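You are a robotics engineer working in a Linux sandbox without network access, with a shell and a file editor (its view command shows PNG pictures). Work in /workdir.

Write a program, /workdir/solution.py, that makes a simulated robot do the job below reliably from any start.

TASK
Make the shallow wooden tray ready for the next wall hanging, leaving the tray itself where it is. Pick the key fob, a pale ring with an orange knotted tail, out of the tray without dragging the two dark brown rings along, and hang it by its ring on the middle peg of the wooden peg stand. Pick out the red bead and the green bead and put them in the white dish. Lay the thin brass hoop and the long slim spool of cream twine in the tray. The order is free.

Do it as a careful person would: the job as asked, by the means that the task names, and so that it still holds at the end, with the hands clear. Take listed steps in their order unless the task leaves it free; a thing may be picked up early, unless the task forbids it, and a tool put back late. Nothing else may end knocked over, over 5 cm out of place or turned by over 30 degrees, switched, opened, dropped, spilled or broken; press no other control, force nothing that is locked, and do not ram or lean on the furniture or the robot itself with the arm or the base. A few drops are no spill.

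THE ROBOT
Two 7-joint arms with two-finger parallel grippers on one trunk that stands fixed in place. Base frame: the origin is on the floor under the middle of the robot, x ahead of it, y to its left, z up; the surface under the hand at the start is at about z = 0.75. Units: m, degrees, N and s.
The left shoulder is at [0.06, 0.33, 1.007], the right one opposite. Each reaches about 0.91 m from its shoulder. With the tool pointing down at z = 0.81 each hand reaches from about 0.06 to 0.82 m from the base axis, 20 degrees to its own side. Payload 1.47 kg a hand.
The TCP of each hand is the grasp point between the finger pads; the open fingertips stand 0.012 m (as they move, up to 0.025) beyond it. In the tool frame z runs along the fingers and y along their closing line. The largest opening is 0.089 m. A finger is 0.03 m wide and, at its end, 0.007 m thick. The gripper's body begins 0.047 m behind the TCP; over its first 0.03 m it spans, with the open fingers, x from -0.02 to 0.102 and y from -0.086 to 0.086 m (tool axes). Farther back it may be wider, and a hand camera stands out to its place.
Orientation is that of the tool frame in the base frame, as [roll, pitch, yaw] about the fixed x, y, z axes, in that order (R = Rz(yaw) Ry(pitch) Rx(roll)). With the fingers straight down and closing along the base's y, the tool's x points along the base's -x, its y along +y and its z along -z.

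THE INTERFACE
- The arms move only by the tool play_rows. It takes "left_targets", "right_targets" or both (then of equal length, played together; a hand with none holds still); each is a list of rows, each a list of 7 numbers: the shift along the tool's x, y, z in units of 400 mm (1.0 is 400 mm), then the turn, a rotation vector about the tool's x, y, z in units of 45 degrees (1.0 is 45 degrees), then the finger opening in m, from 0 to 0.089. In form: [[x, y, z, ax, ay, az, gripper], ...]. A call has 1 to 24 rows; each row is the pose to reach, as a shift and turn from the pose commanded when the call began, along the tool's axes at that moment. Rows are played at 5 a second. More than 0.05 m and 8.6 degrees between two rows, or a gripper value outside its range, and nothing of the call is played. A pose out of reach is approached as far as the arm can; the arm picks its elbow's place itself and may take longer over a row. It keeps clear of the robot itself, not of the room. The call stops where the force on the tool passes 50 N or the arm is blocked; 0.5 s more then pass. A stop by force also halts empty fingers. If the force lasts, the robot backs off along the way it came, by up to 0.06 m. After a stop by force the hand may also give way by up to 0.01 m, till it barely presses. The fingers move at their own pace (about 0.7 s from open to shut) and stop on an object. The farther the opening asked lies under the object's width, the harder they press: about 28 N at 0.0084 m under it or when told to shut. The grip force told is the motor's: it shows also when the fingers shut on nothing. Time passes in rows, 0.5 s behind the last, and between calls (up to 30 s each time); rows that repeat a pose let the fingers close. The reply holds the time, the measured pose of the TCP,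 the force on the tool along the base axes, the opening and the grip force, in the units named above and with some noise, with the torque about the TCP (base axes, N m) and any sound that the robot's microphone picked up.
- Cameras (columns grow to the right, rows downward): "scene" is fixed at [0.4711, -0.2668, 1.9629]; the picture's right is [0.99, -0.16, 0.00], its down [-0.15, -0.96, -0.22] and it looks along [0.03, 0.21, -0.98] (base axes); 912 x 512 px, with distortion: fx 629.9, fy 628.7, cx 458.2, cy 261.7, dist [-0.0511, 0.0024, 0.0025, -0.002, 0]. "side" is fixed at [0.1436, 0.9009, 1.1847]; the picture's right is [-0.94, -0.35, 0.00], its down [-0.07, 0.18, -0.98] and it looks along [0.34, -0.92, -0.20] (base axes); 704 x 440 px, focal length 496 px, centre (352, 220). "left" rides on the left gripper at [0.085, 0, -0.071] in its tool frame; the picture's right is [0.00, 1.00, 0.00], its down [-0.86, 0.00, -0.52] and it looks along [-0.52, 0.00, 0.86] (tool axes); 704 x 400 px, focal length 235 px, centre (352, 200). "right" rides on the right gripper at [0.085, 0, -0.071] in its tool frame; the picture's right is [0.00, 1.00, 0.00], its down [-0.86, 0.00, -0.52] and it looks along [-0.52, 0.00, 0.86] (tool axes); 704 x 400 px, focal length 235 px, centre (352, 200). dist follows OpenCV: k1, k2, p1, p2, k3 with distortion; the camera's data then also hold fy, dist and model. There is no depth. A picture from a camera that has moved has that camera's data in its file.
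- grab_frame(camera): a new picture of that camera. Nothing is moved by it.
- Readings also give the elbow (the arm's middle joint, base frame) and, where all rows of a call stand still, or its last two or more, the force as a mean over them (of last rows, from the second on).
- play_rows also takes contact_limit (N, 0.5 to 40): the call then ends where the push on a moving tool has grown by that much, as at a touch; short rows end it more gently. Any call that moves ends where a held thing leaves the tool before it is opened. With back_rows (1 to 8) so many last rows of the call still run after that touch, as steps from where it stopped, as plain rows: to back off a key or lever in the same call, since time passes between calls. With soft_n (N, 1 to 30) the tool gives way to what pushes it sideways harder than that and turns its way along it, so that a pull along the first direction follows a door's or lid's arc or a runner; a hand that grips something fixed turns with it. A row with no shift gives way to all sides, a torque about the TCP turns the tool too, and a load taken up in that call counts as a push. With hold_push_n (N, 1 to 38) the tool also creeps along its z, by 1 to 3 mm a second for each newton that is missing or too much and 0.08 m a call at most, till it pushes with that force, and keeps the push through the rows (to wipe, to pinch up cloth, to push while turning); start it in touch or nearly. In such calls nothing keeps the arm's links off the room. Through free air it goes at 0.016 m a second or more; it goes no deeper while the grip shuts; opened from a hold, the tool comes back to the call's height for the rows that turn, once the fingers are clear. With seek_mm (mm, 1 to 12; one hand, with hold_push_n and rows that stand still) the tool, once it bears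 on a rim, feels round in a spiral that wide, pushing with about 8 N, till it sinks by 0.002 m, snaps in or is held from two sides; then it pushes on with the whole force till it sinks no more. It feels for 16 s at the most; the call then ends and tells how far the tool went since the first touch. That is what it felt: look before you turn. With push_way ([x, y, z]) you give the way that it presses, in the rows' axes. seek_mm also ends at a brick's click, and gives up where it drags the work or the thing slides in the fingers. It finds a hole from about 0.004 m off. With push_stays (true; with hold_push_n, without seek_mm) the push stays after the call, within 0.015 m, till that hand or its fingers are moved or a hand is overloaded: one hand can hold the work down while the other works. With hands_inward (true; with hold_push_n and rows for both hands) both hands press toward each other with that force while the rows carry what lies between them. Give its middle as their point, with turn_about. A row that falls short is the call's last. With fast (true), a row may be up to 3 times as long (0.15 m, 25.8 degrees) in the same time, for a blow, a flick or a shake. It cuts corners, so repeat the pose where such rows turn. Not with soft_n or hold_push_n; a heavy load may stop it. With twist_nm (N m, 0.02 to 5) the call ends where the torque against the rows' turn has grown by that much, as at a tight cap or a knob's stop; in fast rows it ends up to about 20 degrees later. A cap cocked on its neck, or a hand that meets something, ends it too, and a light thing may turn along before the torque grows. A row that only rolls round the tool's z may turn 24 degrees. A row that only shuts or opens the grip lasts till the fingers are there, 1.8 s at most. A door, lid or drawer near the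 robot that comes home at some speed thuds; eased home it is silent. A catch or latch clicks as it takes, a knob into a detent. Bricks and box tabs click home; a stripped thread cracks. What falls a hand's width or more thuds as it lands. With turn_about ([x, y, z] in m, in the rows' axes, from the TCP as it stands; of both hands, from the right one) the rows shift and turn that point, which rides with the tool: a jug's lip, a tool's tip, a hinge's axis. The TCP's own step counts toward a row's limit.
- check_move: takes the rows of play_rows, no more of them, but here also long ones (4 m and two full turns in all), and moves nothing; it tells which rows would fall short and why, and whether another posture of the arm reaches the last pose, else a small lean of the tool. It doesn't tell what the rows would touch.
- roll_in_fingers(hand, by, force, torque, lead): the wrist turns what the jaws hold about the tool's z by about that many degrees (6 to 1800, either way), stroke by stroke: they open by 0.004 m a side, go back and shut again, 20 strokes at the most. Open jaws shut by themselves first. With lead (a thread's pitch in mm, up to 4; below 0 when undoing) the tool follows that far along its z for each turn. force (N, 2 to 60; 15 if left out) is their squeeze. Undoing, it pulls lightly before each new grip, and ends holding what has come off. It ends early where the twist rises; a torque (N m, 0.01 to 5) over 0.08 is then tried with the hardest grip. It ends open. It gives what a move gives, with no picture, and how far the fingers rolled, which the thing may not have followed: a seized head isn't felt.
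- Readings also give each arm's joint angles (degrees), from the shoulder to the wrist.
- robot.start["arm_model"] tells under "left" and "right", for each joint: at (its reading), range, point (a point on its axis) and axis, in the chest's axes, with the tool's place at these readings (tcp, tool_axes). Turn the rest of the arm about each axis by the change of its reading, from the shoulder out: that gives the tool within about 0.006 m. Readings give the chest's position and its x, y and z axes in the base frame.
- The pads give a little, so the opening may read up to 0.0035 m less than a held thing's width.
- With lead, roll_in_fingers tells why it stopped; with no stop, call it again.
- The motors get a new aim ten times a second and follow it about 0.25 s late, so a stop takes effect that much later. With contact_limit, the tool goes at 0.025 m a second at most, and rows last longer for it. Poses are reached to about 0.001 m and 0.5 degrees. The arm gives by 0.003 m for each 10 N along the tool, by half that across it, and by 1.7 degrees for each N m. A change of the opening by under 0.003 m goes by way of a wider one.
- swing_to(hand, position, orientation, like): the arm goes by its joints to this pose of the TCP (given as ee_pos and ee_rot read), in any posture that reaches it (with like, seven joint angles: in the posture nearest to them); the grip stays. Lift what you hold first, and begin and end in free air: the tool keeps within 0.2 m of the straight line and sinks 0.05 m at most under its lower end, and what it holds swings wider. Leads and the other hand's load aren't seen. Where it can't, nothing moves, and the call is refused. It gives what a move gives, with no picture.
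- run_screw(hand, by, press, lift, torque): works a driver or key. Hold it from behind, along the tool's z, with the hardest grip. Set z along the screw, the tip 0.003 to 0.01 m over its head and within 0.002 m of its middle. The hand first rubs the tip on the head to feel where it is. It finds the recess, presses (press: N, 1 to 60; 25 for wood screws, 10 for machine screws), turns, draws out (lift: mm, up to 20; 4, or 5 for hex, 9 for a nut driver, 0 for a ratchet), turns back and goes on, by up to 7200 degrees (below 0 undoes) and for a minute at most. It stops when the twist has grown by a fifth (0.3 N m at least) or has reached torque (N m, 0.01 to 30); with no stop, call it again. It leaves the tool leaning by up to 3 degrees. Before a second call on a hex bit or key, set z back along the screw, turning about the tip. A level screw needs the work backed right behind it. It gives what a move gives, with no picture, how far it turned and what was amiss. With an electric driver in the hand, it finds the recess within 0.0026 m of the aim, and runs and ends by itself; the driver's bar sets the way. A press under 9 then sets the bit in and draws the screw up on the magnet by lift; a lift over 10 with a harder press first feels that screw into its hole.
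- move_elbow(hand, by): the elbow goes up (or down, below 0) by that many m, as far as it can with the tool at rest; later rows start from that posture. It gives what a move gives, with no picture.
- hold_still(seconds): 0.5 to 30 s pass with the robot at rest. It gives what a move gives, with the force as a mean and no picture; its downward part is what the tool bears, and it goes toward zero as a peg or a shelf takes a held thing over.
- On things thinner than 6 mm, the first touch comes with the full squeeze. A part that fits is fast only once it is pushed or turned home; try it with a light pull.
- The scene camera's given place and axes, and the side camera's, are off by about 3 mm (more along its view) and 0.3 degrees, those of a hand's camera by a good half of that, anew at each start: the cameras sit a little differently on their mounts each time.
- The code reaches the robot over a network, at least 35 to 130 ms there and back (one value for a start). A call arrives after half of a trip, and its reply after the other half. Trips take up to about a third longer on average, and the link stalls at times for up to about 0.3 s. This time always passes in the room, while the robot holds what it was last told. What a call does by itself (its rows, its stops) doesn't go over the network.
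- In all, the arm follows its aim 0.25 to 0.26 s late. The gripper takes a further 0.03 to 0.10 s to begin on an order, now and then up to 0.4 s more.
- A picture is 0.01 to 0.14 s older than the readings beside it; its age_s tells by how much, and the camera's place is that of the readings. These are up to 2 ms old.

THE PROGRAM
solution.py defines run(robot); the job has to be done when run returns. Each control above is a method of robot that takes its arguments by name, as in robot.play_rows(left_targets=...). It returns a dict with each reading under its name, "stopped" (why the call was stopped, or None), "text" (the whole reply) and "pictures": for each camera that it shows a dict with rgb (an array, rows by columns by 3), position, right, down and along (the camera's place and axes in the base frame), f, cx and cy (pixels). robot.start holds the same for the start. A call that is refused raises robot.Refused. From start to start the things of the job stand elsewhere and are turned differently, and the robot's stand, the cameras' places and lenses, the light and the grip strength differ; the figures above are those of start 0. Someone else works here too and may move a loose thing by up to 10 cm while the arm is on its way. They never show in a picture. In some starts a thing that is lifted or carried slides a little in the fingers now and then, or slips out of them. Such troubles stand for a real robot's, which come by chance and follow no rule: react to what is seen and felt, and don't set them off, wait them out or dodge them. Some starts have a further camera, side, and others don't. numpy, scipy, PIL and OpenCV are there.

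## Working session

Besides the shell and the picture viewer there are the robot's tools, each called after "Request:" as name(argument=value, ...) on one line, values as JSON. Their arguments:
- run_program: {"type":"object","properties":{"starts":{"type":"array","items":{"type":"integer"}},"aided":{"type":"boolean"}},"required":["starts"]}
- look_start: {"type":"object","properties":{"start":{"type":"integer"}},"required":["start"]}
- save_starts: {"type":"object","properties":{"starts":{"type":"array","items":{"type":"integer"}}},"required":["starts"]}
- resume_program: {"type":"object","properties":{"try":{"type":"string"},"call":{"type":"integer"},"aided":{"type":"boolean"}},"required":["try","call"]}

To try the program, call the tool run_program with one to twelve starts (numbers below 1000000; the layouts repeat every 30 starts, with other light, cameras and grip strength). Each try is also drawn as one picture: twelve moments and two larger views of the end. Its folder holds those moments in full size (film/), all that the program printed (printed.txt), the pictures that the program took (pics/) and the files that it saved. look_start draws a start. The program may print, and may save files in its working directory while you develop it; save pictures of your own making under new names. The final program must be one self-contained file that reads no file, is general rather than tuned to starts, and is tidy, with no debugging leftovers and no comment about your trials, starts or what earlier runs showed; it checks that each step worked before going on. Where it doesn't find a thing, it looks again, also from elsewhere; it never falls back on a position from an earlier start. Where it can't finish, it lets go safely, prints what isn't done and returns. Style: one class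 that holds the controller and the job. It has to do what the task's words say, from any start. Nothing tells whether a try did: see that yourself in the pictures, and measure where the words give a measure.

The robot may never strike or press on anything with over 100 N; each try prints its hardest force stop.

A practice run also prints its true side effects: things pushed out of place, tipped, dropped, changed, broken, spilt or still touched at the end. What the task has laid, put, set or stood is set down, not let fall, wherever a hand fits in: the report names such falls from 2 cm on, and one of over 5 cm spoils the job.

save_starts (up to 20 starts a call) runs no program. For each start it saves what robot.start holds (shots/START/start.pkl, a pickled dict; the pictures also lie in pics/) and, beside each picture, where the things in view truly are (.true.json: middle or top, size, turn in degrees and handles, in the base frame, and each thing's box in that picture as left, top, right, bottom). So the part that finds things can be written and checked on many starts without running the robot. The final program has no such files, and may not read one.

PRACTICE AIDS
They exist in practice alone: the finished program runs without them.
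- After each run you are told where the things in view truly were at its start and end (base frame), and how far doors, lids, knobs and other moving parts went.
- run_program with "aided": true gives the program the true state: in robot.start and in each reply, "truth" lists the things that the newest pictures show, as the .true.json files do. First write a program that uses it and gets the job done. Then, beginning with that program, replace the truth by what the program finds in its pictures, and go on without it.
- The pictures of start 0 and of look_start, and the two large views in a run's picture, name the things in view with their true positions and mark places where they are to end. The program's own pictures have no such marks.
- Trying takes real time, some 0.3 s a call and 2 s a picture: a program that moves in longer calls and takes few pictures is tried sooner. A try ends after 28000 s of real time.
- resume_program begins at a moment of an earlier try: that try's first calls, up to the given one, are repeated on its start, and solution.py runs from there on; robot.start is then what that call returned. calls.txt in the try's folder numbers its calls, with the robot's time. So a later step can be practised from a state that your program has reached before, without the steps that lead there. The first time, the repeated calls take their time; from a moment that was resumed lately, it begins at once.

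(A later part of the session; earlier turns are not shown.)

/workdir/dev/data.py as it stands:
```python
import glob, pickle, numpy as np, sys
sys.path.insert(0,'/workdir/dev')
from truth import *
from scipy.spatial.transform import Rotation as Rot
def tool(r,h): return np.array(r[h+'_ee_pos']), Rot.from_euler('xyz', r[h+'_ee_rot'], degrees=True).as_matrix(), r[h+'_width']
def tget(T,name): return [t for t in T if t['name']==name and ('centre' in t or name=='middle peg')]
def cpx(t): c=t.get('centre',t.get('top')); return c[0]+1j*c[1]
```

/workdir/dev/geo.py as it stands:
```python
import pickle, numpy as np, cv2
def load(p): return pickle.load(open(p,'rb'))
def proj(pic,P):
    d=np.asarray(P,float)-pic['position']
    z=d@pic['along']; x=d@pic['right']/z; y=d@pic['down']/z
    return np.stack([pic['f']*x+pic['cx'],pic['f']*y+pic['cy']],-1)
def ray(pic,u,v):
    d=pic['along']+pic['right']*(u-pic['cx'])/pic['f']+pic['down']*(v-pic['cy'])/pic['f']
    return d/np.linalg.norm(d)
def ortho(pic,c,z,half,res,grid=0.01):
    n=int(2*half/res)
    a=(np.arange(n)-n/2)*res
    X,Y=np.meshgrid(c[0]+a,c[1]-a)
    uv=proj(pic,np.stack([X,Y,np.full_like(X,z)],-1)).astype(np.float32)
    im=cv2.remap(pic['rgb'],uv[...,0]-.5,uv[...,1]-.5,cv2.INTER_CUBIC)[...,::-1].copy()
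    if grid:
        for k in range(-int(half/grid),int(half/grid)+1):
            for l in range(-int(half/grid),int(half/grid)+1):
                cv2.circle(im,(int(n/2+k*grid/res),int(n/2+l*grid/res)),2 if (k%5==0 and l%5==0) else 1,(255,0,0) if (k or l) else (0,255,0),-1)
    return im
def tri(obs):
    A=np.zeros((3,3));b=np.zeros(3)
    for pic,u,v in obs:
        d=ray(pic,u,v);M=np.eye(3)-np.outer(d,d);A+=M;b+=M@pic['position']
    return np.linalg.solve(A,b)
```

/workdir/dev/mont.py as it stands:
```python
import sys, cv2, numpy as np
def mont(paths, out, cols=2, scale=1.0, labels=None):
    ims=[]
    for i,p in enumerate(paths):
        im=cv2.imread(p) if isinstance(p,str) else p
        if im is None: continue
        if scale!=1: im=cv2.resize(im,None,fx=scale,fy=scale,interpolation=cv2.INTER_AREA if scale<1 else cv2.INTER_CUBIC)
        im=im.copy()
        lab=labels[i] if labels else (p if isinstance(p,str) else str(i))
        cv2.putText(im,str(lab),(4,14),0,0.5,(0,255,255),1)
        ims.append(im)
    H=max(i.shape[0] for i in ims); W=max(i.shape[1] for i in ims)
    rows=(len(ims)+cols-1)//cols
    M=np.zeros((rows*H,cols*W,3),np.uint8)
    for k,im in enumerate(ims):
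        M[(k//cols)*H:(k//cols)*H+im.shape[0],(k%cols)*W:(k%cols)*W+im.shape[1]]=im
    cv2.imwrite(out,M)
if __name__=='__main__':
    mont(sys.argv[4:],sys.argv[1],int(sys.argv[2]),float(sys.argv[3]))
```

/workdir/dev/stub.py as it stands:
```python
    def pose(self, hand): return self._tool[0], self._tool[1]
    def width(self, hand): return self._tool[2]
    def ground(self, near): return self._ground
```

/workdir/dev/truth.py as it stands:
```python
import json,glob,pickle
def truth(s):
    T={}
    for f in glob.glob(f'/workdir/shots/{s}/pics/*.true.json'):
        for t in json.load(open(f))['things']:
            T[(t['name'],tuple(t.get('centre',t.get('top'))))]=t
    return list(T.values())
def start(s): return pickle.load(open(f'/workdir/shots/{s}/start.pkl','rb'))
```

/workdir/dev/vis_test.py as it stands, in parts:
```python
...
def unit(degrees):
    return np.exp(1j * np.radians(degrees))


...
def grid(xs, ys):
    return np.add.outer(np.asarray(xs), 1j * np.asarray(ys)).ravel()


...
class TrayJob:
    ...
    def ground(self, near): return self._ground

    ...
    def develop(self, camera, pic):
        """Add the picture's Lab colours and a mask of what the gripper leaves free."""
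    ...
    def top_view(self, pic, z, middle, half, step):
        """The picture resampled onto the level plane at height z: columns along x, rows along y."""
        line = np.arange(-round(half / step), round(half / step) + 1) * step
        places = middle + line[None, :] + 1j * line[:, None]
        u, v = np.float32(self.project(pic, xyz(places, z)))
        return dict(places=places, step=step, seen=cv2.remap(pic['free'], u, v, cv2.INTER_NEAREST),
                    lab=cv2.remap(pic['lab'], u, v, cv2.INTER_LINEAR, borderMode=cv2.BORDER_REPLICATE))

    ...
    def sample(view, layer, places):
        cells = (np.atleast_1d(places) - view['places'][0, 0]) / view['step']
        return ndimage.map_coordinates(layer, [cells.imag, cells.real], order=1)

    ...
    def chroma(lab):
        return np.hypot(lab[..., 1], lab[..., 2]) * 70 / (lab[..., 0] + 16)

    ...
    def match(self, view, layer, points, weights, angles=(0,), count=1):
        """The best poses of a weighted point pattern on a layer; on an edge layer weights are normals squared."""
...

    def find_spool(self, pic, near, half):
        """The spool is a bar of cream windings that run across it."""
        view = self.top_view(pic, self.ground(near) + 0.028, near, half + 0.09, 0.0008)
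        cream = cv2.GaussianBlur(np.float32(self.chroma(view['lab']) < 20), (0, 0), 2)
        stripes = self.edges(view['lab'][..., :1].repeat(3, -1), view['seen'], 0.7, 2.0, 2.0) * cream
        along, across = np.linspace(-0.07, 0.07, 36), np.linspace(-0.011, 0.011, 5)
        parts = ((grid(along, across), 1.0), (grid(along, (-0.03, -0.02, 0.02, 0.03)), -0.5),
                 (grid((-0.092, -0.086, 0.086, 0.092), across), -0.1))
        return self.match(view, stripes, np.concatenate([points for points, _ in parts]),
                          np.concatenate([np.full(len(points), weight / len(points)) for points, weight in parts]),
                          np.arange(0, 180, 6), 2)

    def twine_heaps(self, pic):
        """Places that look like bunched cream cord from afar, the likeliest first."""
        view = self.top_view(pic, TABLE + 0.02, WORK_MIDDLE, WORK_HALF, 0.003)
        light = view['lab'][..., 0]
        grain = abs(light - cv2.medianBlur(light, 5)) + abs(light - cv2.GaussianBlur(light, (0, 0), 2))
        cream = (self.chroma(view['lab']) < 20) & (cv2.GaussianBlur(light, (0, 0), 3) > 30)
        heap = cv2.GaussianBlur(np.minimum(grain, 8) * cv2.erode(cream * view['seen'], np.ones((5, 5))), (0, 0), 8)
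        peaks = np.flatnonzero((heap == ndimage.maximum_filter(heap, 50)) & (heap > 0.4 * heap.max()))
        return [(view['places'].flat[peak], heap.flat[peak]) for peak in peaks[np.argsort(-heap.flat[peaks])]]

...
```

View /workdir/dev/m1.png

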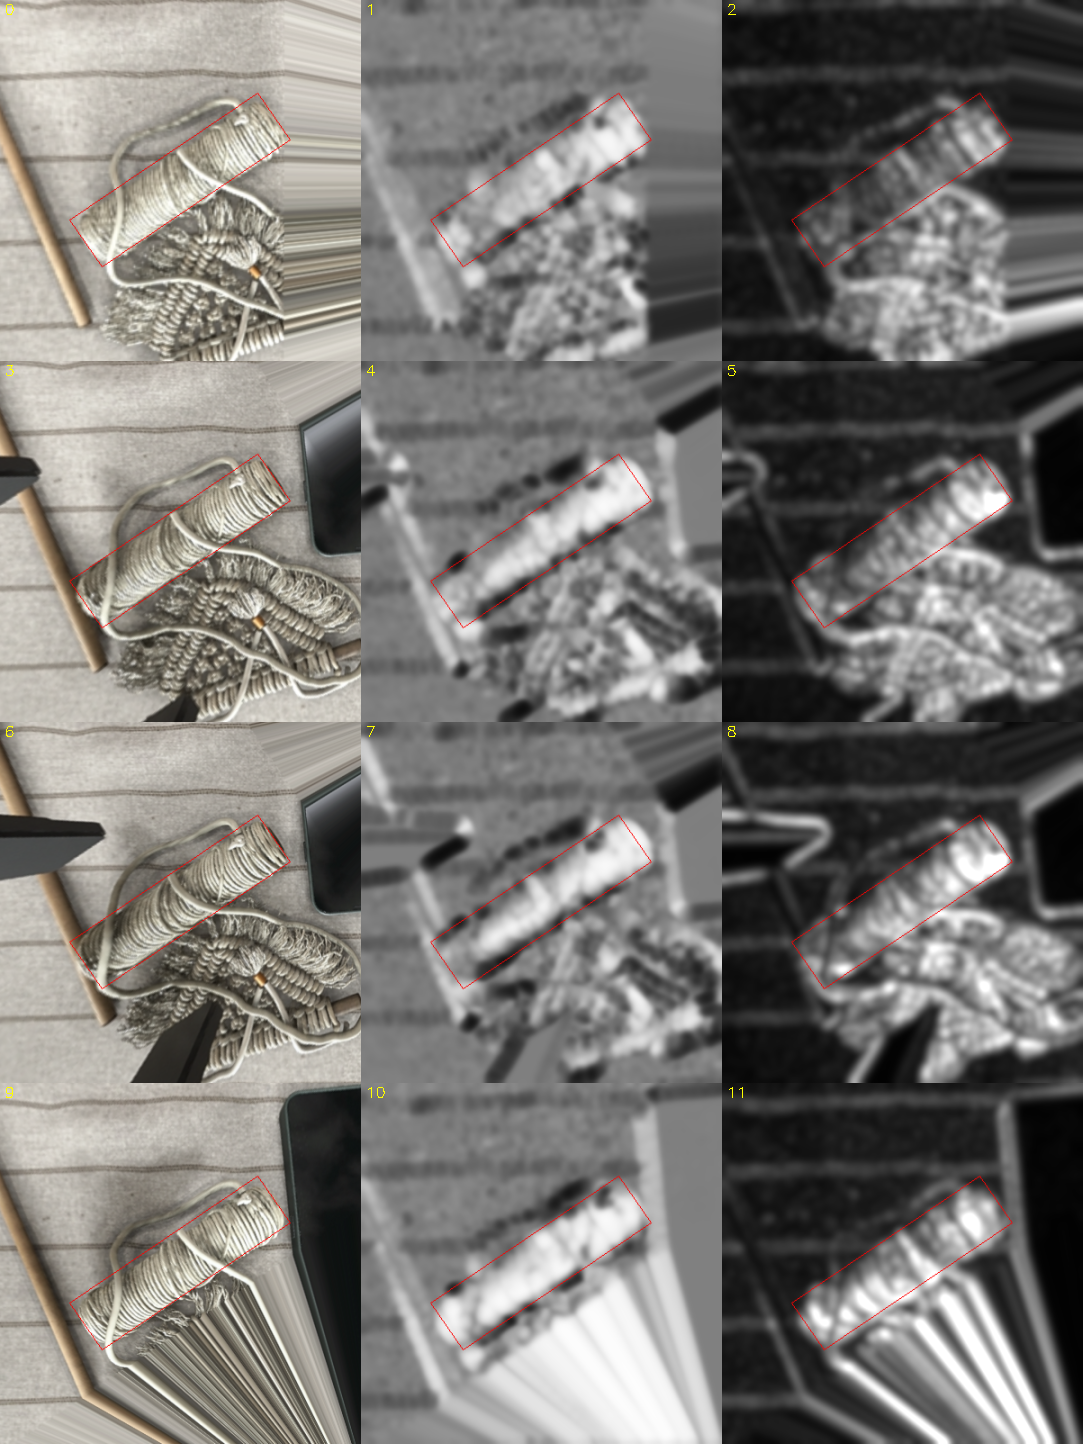

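```bash
cd /workdir/dev; python3 - <<'EOF'
import re
s=open('vision.py').read()
a=s.index('    def find_spool'); b=s.index('    def twine_heaps')
new='''    def find_spool(self, pic, near, half):
        """The spool is a bar of cream windings that run across it."""
        view = self.top_view(pic, self.ground(near) + 0.028, near, half + 0.09, 0.0007)
        light = view['lab'][..., 0]
        detail = cv2.GaussianBlur(light - cv2.GaussianBlur(light, (0, 0), 2.5), (0, 0), 0.7)
        slope = (cv2.Sobel(detail, -1, 1, 0) + 1j * cv2.Sobel(detail, -1, 0, 1)) / 8
        stripes = ndimage.gaussian_filter(slope ** 2, 3.5) / (ndimage.gaussian_filter(abs(slope) ** 2, 3.5) + 2)
        stripes *= cv2.GaussianBlur(np.float32(self.chroma(view['lab']) < 22), (0, 0), 3)
        view = dict(places=view['places'][::3, ::3], seen=view['seen'][::3, ::3], step=3 * view['step'])
        along, across = np.linspace(-0.074, 0.074, 38), np.linspace(-0.011, 0.011, 5)
        parts = ((grid(along, across), 1.0), (grid(along, (-0.022, -0.018, 0.018, 0.022)), -0.4),
                 (grid((-0.09, -0.084, 0.084, 0.09), across), -0.1))
        return self.match(view, stripes[::3, ::3], np.concatenate([points for points, _ in parts]),
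                          np.concatenate([np.full(len(points), weight / len(points)) for points, weight in parts]),
                          np.arange(0, 180, 6), 2)

'''
open('vision.py','w').write(s[:a]+new+s[b:])
EOF
cat head.py stub.py vision.py > vis_test.py; python3 t5.py | head -6
cat > t7.py <<'EOF'
from data import *
from vis_test import *
import time
J=TrayJob()
for s in range(0,40,2):
    d=start(s); T=truth(s); o=f'{s} '
    t=cpx(tget(T,'twine spool')[0])
    for cam in ['right','left','scene']:
        J._tool=tool(d,cam) if cam!='scene' else None
        pic=J.develop(cam,d['pictures'][cam]); J._ground=0.75
        t0=time.time()
        f=J.find_spool(pic,0.6+0.15j,0.35)
        o+=f'|{cam} '+' '.join(f"{abs(g['at']-t)*1000:4.0f} {g['angle']:3.0f} {g['score']:.2f};" for g in f)
    print(o,f'{time.time()-t0:.1f}')
EOF
python3 t7.py
```

```text
v03_left_spool (42.1,-23.7) 151.7 s=0.58 (1.2,-0.3) 149.8 s=0.53 0.7726523876190186
v04_left_spool (22.8,-15.1) 149.3 s=0.60 (4.4,-3.5) 148.2 s=0.58 0.5343008041381836
v05_left_spool (20.4,-13.3) 148.7 s=0.59 (33.7,-21.5) 149.9 s=0.59 0.5498147010803223
v06_left_spool (0.2,1.3) 147.9 s=0.69 (67.0,-31.4) 161.5 s=0.45 0.6150569915771484
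v01_left_high (-274.0,152.9) 0.7 s=0.38 (-294.0,151.8) 0.6 s=0.37 0.5799603462219238
in tray (-2.0,3.0) 130.3 s=0.55 (20.9,-24.1) 129.8 s=0.49
0 |right  365 116 0.37;  383 132 0.34;|left  362 106 0.36;  512  90 0.26;|scene  308 175 0.26;  248 172 0.26; 2.9
2 |right  374 129 0.21;  357 138 0.19;|left  510  92 0.20;  522  92 0.19;|scene  363  99 0.26;  395 102 0.24; 3.2
4 |right  364 115 0.26;  349 114 0.24;|left  349 114 0.32;  387 107 0.32;|scene  350  98 0.32;  364 103 0.28; 3.1
6 |right  655   3 0.35;  672  -1 0.34;|left  357 108 0.31;   99 108 0.28;|scene  245 170 0.24;  257 170 0.24; 3.3
8 |right  595  -1 0.28;  612  -0 0.28;|left  356 110 0.25;  373 107 0.24;|scene    7 148 0.34;   36 149 0.30; 3.3
10 |right  387 110 0.34;  365 109 0.30;|left  521  90 0.25;  525  90 0.24;|scene    4 149 0.28;   41 149 0.26; 3.5
12 |right  364 112 0.31;  348 109 0.29;|left  521  87 0.23;  497  92 0.20;|scene  245 173 0.22;  245 173 0.22; 3.3
14 |right  335 138 0.18;  361 139 0.17;|left  361 106 0.42;  372 107 0.41;|scene  363  93 0.31;  393  69 0.31; 3.7
16 |right  366 139 0.22;  389 140 0.22;|left  522  87 0.17;  271 169 0.15;|scene  368  96 0.42;  355 103 0.41; 3.3
18 |right  367 108 0.25;  408 120 0.24;|left  362 106 0.43;  392 106 0.30;|scene  367 105 0.26;  312  -3 0.25; 3.1
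20 |right  392 137 0.22;  387 133 0.22;|left  364 103 0.34;  105  91 0.29;|scene  361 103 0.28;  255 169 0.27; 5.3
22 |right  366 107 0.35;  410 112 0.33;|left  361 106 0.42;  307   0 0.28;|scene  376  -2 0.33;  354 168 0.32; 5.3
24 |right  625  -4 0.31;  650  -4 0.30;|left  362 106 0.31;  376 109 0.31;|scene  250 174 0.22;  245 170 0.21; 5.1
26 |right  367 113 0.32;  357 122 0.31;|left  362 105 0.40;  389 108 0.37;|scene  378  95 0.33;   21 157 0.27; 4.9
28 |right  394 118 0.36;  356 111 0.35;|left  370 110 0.22;  521  88 0.20;|scene    7 147 0.24;   28 154 0.23; 3.8
30 |right  364 117 0.36;   35 119 0.34;|left  395 119 0.35;  364 103 0.31;|scene  352   2 0.35;  254  -3 0.24; 3.7
32 |right  365 111 0.32;  601  -0 0.22;|left  354 109 0.33;  402 119 0.29;|scene  339  98 0.24;  299  -2 0.21; 4.1
34 |right   44 122 0.29;  365 114 0.28;|left  358 106 0.32;  391 107 0.30;|scene  350  98 0.30;  361 103 0.26; 3.5
36 |right  575   9 0.24;  600  -0 0.23;|left  506  88 0.16;  522  87 0.16;|scene  371  96 0.25;  357 105 0.25; 3.6
38 |right  612 172 0.44;  589 171 0.43;|left  256 172 0.22;  256 172 0.22;|scene  235 172 0.21;  235 171 0.21; 4.0
```

```bash
cd /workdir/dev; python3 - <<'EOF'
from data import *
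d=start(0)
import pprint
pprint.pprint(d['arm_model']['right'],width=160)
print([k for k in d])
print(d['text'][:1500])
import numpy as np
for s in range(30):
    T=truth(s); t=tget(T,'knotted key fob')[0]; h=(t['yaw']+90+180)%360-180
    g=cpx(t)-0.007*np.exp(1j*np.radians(h))
    w=lambda a:(a+180)%360-180
    print(s,np.round(g,3),round(h),'R',round(w(h-np.angle(g-(0.06-0.33j),deg=True))),'L',round(w(h-np.angle(g-(0.06+0.33j),deg=True))),'peg',np.round(cpx(tget(T,'middle peg')[0]),3),'hoop',np.round(cpx(tget(T,'brass hoop')[0]),3))
EOF
```

```text
{'at': [39.7, -17.23, 2.15, 85.97, 0.75, 111.25, -137.94],
 'axis': [[0.0, 0.0, 1.0],
          [-0.6388, 0.7694, 0.0],
          [-0.2279, -0.1892, 0.9551],
          [-0.6659, 0.746, -0.0111],
          [0.6926, 0.6237, 0.3624],
          [-0.6695, 0.7428, 0.0012],
          [-0.0009, 0.0008, -1.0]],
 'point': [[0.06, -0.33, 0.0],
           [0.06, -0.33, 0.0],
           [-0.0068, -0.3854, 0.2799],
           [0.0305, -0.3519, 0.2954],
           [0.2463, -0.1564, 0.4917],
           [0.2463, -0.1564, 0.4917],
           [0.3026, -0.1055, 0.3947]],
 'range': [[-175.0, 175.0], [-116.0, 118.0], [-175.0, 175.0], [-3.0, 181.0], [-175.0, 175.0], [-95.0, 178.0], [-175.0, 175.0]],
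 'slides': [False, False, False, False, False, False, False],
 'tcp': [0.3025, -0.1054, 0.2449],
 'tool_axes': [[-1.0, 0.0006, 0.0009], [0.0006, 1.0, 0.0008], [-0.0009, 0.0008, -1.0]]}
['stopped', 'text', 't', 'left_ee_pos', 'left_ee_rot', 'left_force', 'left_moment', 'left_width', 'left_grip_force', 'left_joint angles', 'left_elbow', 'right_ee_pos', 'right_ee_rot', 'right_force', 'right_moment', 'right_width', 'right_grip_force', 'right_joint angles', 'right_elbow', 'chest position', 'chest axes', 'pictures', 'arm_model']
t: 0.0
left_ee_pos: [0.3661, 0.1388, 1.2503]
left_ee_rot: [-180.0, 0.0, 180.0]
left_force: [-0.7, -0.3, 0.6]
left_moment: [0.02, 0.0, 0.0]
left_width: 0.0889
left_grip_force: 0.0
left_joint angles: [55.3, -12.7, -18.1, 81.3, -4.2, 110.7, -143.9]
left_elbow: [0.0646, 0.351, 1.3013]
right_ee_pos: [0.3026, -0.1054, 1.2519]
right_ee_rot: [180.0, -0.1, -180.0]
right_force: [0.8, -0.4, 0.1]
right_moment: [-0.03, -0.02, -0.01]
right_width: 0.089
right_grip_force: 0.0
right_joint angles: [39.7, -17.2, 2.1, 86.0, 0.8, 111.3, -137.9]
right_elbow: [0.0316, -0.3541, 1.3026]
chest position: [-0.0001, -0.0, 1.0069]
chest axes: [[1.0, 0.0, 0.0], [0.0, 1.0, 0.0], [0.0, 0.0, 1.0]]
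0 (0.381+0.101j) -89 R -142 L -53 peg (0.725-0.13j) hoop (0.436-0.297j)
1 (0.328-0.045j) 94 R 47 L 148 peg (0.725-0.13j) hoop (0.418-0.328j)
2 (0.323+0.056j) 90 R 34 L 136 peg (0.725-0.13j) hoop (0.329-0.338j)
3 (0.455+0.067j) -90 R -135 L -56 peg (0.775-0.18j) hoop (0.385-0.264j)
4 (0.355+0.117j) -90 R -147 L -54 peg (0.675-0.13j) hoop (0.389-0.274j)
5 (0.288-0.083j) 89 R 42 L 150 peg (0.725-0.18j) hoop (0.349-0.265j)
6 (0.363-0.058j) 103 R 61 L 155 peg (0.775-0.23j) hoop (0.439-0.343j)
7 (0.448+0.039j) -99 R -143 L -62 peg (0.775-0.23j) hoop (0.407-0.394j)
8 (0.405+0.067j) -90 R -139 L -53 peg (0.725-0.18j) hoop (0.324-0.418j)
9 (0.445+0.059j) -89 R -134 L -54 peg (0.775-0.23j) hoop (0.36-0.245j)
10 (0.447+0.134j) -96 R -146 L -69 peg (0.775-0.13j) hoop (0.374-0.16j)
11 (0.405+0.017j) -90 R -135 L -48 peg (0.725-0.23j) hoop (0.335-0.252j)
12 (0.232+0.019j) 86 R 22 L 147 peg (0.675-0.18j) hoop (0.405-0.384j)
13 (0.314+0.09j) -74 R -133 L -31 peg (0.675-0.18j) hoop (0.428-0.392j)
14 (0.455+0.067j) -90 R -135 L -56 peg (0.775-0.18j) hoop (0.372-0.247j)
15 (0.455+0.067j) -90 R -135 L -56 peg (0.775-0.18j) hoop (0.391-0.305j)
16 (0.324+0.062j) -92 R -148 L -47 peg (0.675-0.18j) hoop (0.251-0.314j)
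17 (0.455+0.067j) -90 R -135 L -56 peg (0.775-0.18j) hoop (0.431-0.297j)
18 (0.238-0.047j) 85 R 27 L 150 peg (0.675-0.18j) hoop (0.355-0.35j)
19 (0.355+0.067j) -90 R -143 L -48 peg (0.675-0.18j) hoop (0.331-0.32j)
20 (0.355+0.117j) -90 R -147 L -54 peg (0.675-0.13j) hoop (0.366-0.322j)
21 (0.35+0.045j) 86 R 34 L 131 peg (0.775-0.18j) hoop (0.457-0.319j)
22 (0.425+0.036j) -89 R -134 L -50 peg (0.775-0.18j) hoop (0.377-0.309j)
23 (0.364+0.202j) -91 R -151 L -68 peg (0.725-0.13j) hoop (0.415-0.222j)
24 (0.419+0.092j) -96 R -146 L -62 peg (0.775-0.18j) hoop (0.56-0.244j)
25 (0.319+0.051j) 95 R 39 L 142 peg (0.725-0.13j) hoop (0.415-0.345j)
26 (0.249-0.086j) 98 R 46 L 164 peg (0.675-0.18j) hoop (0.319-0.308j)
27 (0.313+0.005j) 97 R 44 L 149 peg (0.725-0.18j) hoop (0.351-0.279j)
28 (0.401-0j) -88 R -132 L -44 peg (0.725-0.18j) hoop (0.371-0.423j)
29 (0.455+0.067j) -90 R -135 L -56 peg (0.775-0.18j) hoop (0.404-0.43j)
```

View /workdir/runs/004_start0/film.png

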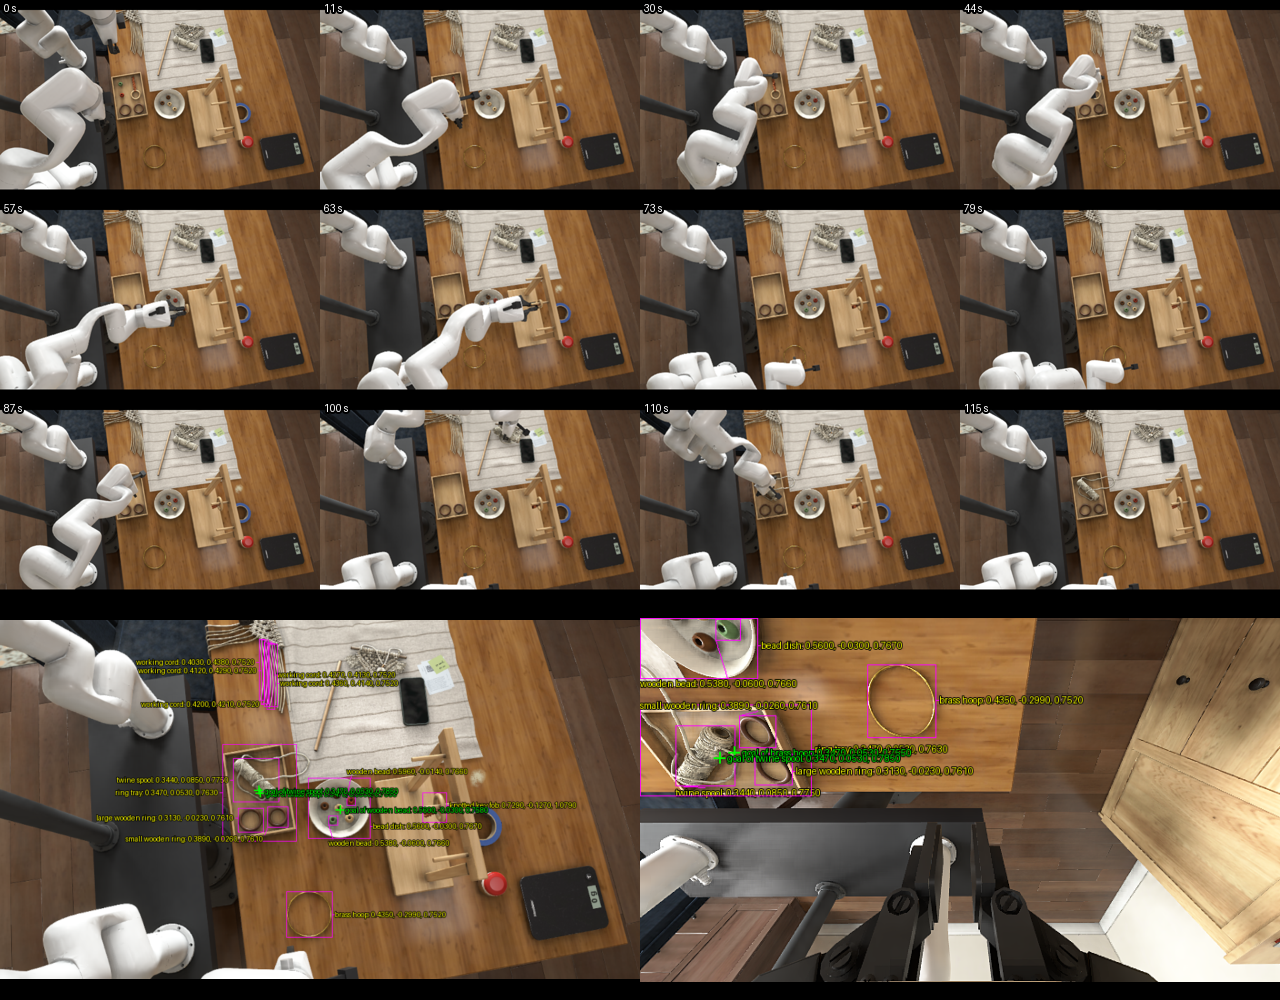

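```bash
cd /workdir/dev; cat > t6.py <<'EOF'
from data import *
from vis_test import *
from geo import load
from mont import mont
J=TrayJob()
def get(n,w=0.089):
    d=load(n); p=d['pic']
    y=p['right']; z=0.518*-p['down']+0.855*p['along']; z=np.cross(np.cross(y,z),y); z/=np.linalg.norm(z); x=np.cross(y,z); R=np.c_[x,y,z]
    J._tool=(p['position']-R@[0.0853,0,-0.0704],R,w); return J.develop('left',p)
R='../runs/003_start0/'
J._ground=0.75
np.set_printoptions(linewidth=250,precision=2,suppress=True)
for n in ['v03_left_spool','v04_left_spool','v05_left_spool','v06_left_spool']:
    pic=get(R+n+'.pkl')
    c=0.714+0.32j
    view=J.top_view(pic,0.778,c,0.13,0.0007)
    light=view['lab'][...,0]
    detail = cv2.GaussianBlur(light - cv2.GaussianBlur(light, (0, 0), 2.5), (0, 0), 0.7)
    slope = (cv2.Sobel(detail, -1, 1, 0) + 1j * cv2.Sobel(detail, -1, 0, 1)) / 8
    stripes = ndimage.gaussian_filter(slope ** 2, 3.5) / (ndimage.gaussian_filter(abs(slope) ** 2, 3.5) + 2)
    ch=J.chroma(view['lab'])
    al=np.arange(-0.11,0.111,0.01)
    P=c+grid(al,np.linspace(-.011,.011,5))*unit(-33)
    print(n)
    print((J.sample(view,stripes,P)*unit(66)).real.reshape(-1,5).mean(1))
    print(J.sample(view,ch,P).reshape(-1,5).mean(1).round())
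    print(J.sample(view,light,P).reshape(-1,5).mean(1).round())
    print(J.sample(view,np.float32(view['seen']),P).reshape(-1,5).mean(1))
    for off in (0.018,-0.018,0.022,-0.022):
        print(off,(J.sample(view,stripes,c+(al+1j*off)*unit(-33))*unit(66)).real)
EOF
python3 t6.py
```

```text
v03_left_spool
[ 0.05  0.54  0.25  0.29  0.41  0.26  0.21  0.26  0.41  0.42  0.54  0.49  0.75  0.35  0.46  0.73  0.71  0.59  0.68 -0.   -0.05 -0.05 -0.05]
[ 4. 14.  7.  4.  6.  7.  7.  6.  7.  6.  8.  7.  4.  9.  8.  6.  5.  6.  8.  3.  3.  3.  4.]
[78. 84. 42. 64. 82. 70. 74. 75. 81. 82. 77. 79. 88. 64. 73. 75. 79. 77. 81. 72. 78. 81. 78.]
[1.   1.   1.   1.   1.   1.   1.   1.   1.   1.   1.   1.   1.   1.   1.   1.   1.   1.   1.   0.77 0.2  0.   0.  ]
0.018 [ 0.29  0.4   0.27  0.12  0.13 -0.16 -0.2  -0.58 -0.25 -0.41  0.24 -0.35 -0.54 -0.16  0.23 -0.04  0.53  0.17  0.36 -0.2  -0.14 -0.06 -0.06]
-0.018 [-0.25  0.53  0.28  0.13 -0.28 -0.23 -0.08  0.56  0.21  0.06 -0.16  0.13  0.24  0.06 -0.11 -0.26  0.26  0.37  0.12 -0.03 -0.04 -0.06 -0.04]
0.022 [ 0.43  0.4   0.32  0.18  0.4  -0.33 -0.31 -0.62 -0.07 -0.45  0.05 -0.31 -0.61  0.03  0.17 -0.46 -0.1  -0.3  -0.08 -0.22 -0.2  -0.08 -0.07]
-0.022 [-0.3   0.39  0.22  0.11 -0.04 -0.1  -0.16  0.52  0.27  0.02 -0.36 -0.2  -0.16 -0.09 -0.23 -0.36 -0.1   0.55 -0.01 -0.03 -0.25 -0.12 -0.03]
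v04_left_spool
[-0.03 -0.03  0.49  0.49  0.35  0.21  0.21  0.42  0.44  0.47  0.56  0.53  0.57  0.53  0.58  0.72  0.62  0.73  0.8   0.57  0.07  0.34  0.13]
[ 3.  3.  8. 20.  8.  9.  7.  7.  7.  8.  9.  9.  8. 10.  5.  7.  6.  8. 11.  4.  3.  3.  2.]
[78. 78. 74. 30. 54. 60. 66. 62. 72. 69. 62. 62. 56. 54. 86. 79. 71. 70. 61. 64. 68. 37. 38.]
[1.   1.   1.   1.   1.   1.   1.   1.   1.   1.   1.   1.   1.   1.   1.   1.   1.   1.   1.   1.   1.   1.   0.02]
0.018 [-0.07 -0.01  0.62  0.57  0.57 -0.56 -0.59 -0.71 -0.69 -0.5  -0.3  -0.56 -0.37 -0.19 -0.51 -0.53 -0.19  0.32  0.37 -0.06  0.48  0.02 -0.01]
-0.018 [-0.05  0.01  0.23  0.28 -0.2  -0.64 -0.6   0.1  -0.02 -0.25 -0.2   0.19 -0.15 -0.23 -0.05 -0.02 -0.01  0.35  0.09 -0.05  0.   -0.05 -0.47]
0.022 [-0.16 -0.05  0.6   0.6   0.81 -0.5  -0.37 -0.52 -0.31 -0.26 -0.08 -0.2  -0.15 -0.12 -0.22 -0.41 -0.4  -0.05 -0.22 -0.2   0.43  0.   -0.01]
-0.022 [-0.01 -0.07 -0.05  0.33  0.11 -0.43 -0.66  0.11  0.04 -0.07 -0.12 -0.24 -0.3  -0.16 -0.14 -0.26  0.07  0.55 -0.17  0.   -0.09 -0.3  -0.7 ]
v05_left_spool
[-0.07 -0.04 -0.03  0.41  0.17  0.03  0.16  0.42  0.39  0.45  0.51  0.65  0.32  0.53  0.57  0.69  0.6   0.72  0.79  0.7   0.07  0.26 -0.41]
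[ 4.  3.  4. 10. 10.  9.  9. 10.  9.  8.  9.  8.  9. 10.  7.  7.  4.  7. 10.  4.  3.  3.  2.]
[75. 75. 75. 74. 54. 57. 51. 45. 58. 63. 60. 62. 51. 50. 74. 72. 72. 71. 60. 58. 64. 35. 32.]
[1. 1. 1. 1. 1. 1. 1. 1. 1. 1. 1. 1. 1. 1. 1. 1. 1. 1. 1. 1. 1. 1. 0.]
0.018 [-0.25 -0.1   0.12  0.67  0.42 -0.58 -0.67 -0.78 -0.65 -0.37 -0.35 -0.63 -0.17 -0.24 -0.55 -0.54 -0.17  0.35  0.31 -0.01  0.45  0.01 -0.01]
-0.018 [-0.07 -0.05 -0.03  0.43 -0.32 -0.45 -0.63 -0.42 -0.27 -0.22 -0.29  0.22 -0.25 -0.42 -0.12  0.08 -0.17 -0.04  0.18 -0.03 -0.03 -0.25 -0.78]
0.022 [-0.3  -0.2   0.14  0.61  0.52 -0.49 -0.55 -0.64 -0.13 -0.11 -0.21 -0.37  0.22 -0.15 -0.4  -0.2  -0.35  0.06 -0.23 -0.17  0.42  0.   -0.01]
-0.022 [-0.06 -0.02 -0.17  0.3   0.06 -0.14 -0.43 -0.17 -0.04 -0.06  0.   -0.08 -0.28 -0.23 -0.07 -0.27 -0.04  0.41 -0.1  -0.01 -0.22 -0.32 -0.65]
v06_left_spool
[-0.03  0.55  0.32  0.53  0.78  0.46  0.58  0.7   0.71  0.75  0.71  0.74  0.87  0.56  0.59  0.82  0.84  0.55  0.69  0.26  0.42  0.13  0.  ]
[ 4.  4. 22.  6.  7.  8.  7.  7.  7.  6.  9.  7.  5.  8.  8.  6.  8.  5.  8.  4.  4.  1.  2.]
[74. 68. 37. 49. 69. 64. 66. 61. 72. 79. 66. 75. 69. 60. 79. 80. 63. 83. 73. 52. 27. 13. 10.]
[1. 1. 1. 1. 1. 1. 1. 1. 1. 1. 1. 1. 1. 1. 1. 1. 1. 1. 1. 1. 1. 1. 1.]
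0.018 [-0.    0.76  0.25  0.12  0.27 -0.07 -0.06 -0.54 -0.07 -0.17  0.34 -0.15 -0.29 -0.09  0.26  0.48  0.14  0.07 -0.11  0.46  0.04  0.   -0.02]
-0.018 [-0.11 -0.13  0.54  0.27  0.02 -0.67 -0.19  0.46  0.14 -0.18 -0.09  0.26  0.54  0.11 -0.11 -0.22  0.08 -0.49  0.01 -0.25  0.01  0.48  0.01]
0.022 [-0.01  0.78  0.26  0.29  0.51 -0.41 -0.48 -0.69 -0.09 -0.52  0.14 -0.16 -0.62  0.16  0.27  0.01 -0.37 -0.3   0.13  0.46  0.01 -0.01 -0.01]
-0.022 [-0.24 -0.15  0.54  0.21  0.   -0.39 -0.05  0.56  0.16 -0.11 -0.19 -0.03  0.02 -0.42 -0.51 -0.38 -0.28  0.03 -0.15 -0.3  -0.02  0.5   0.08]
```

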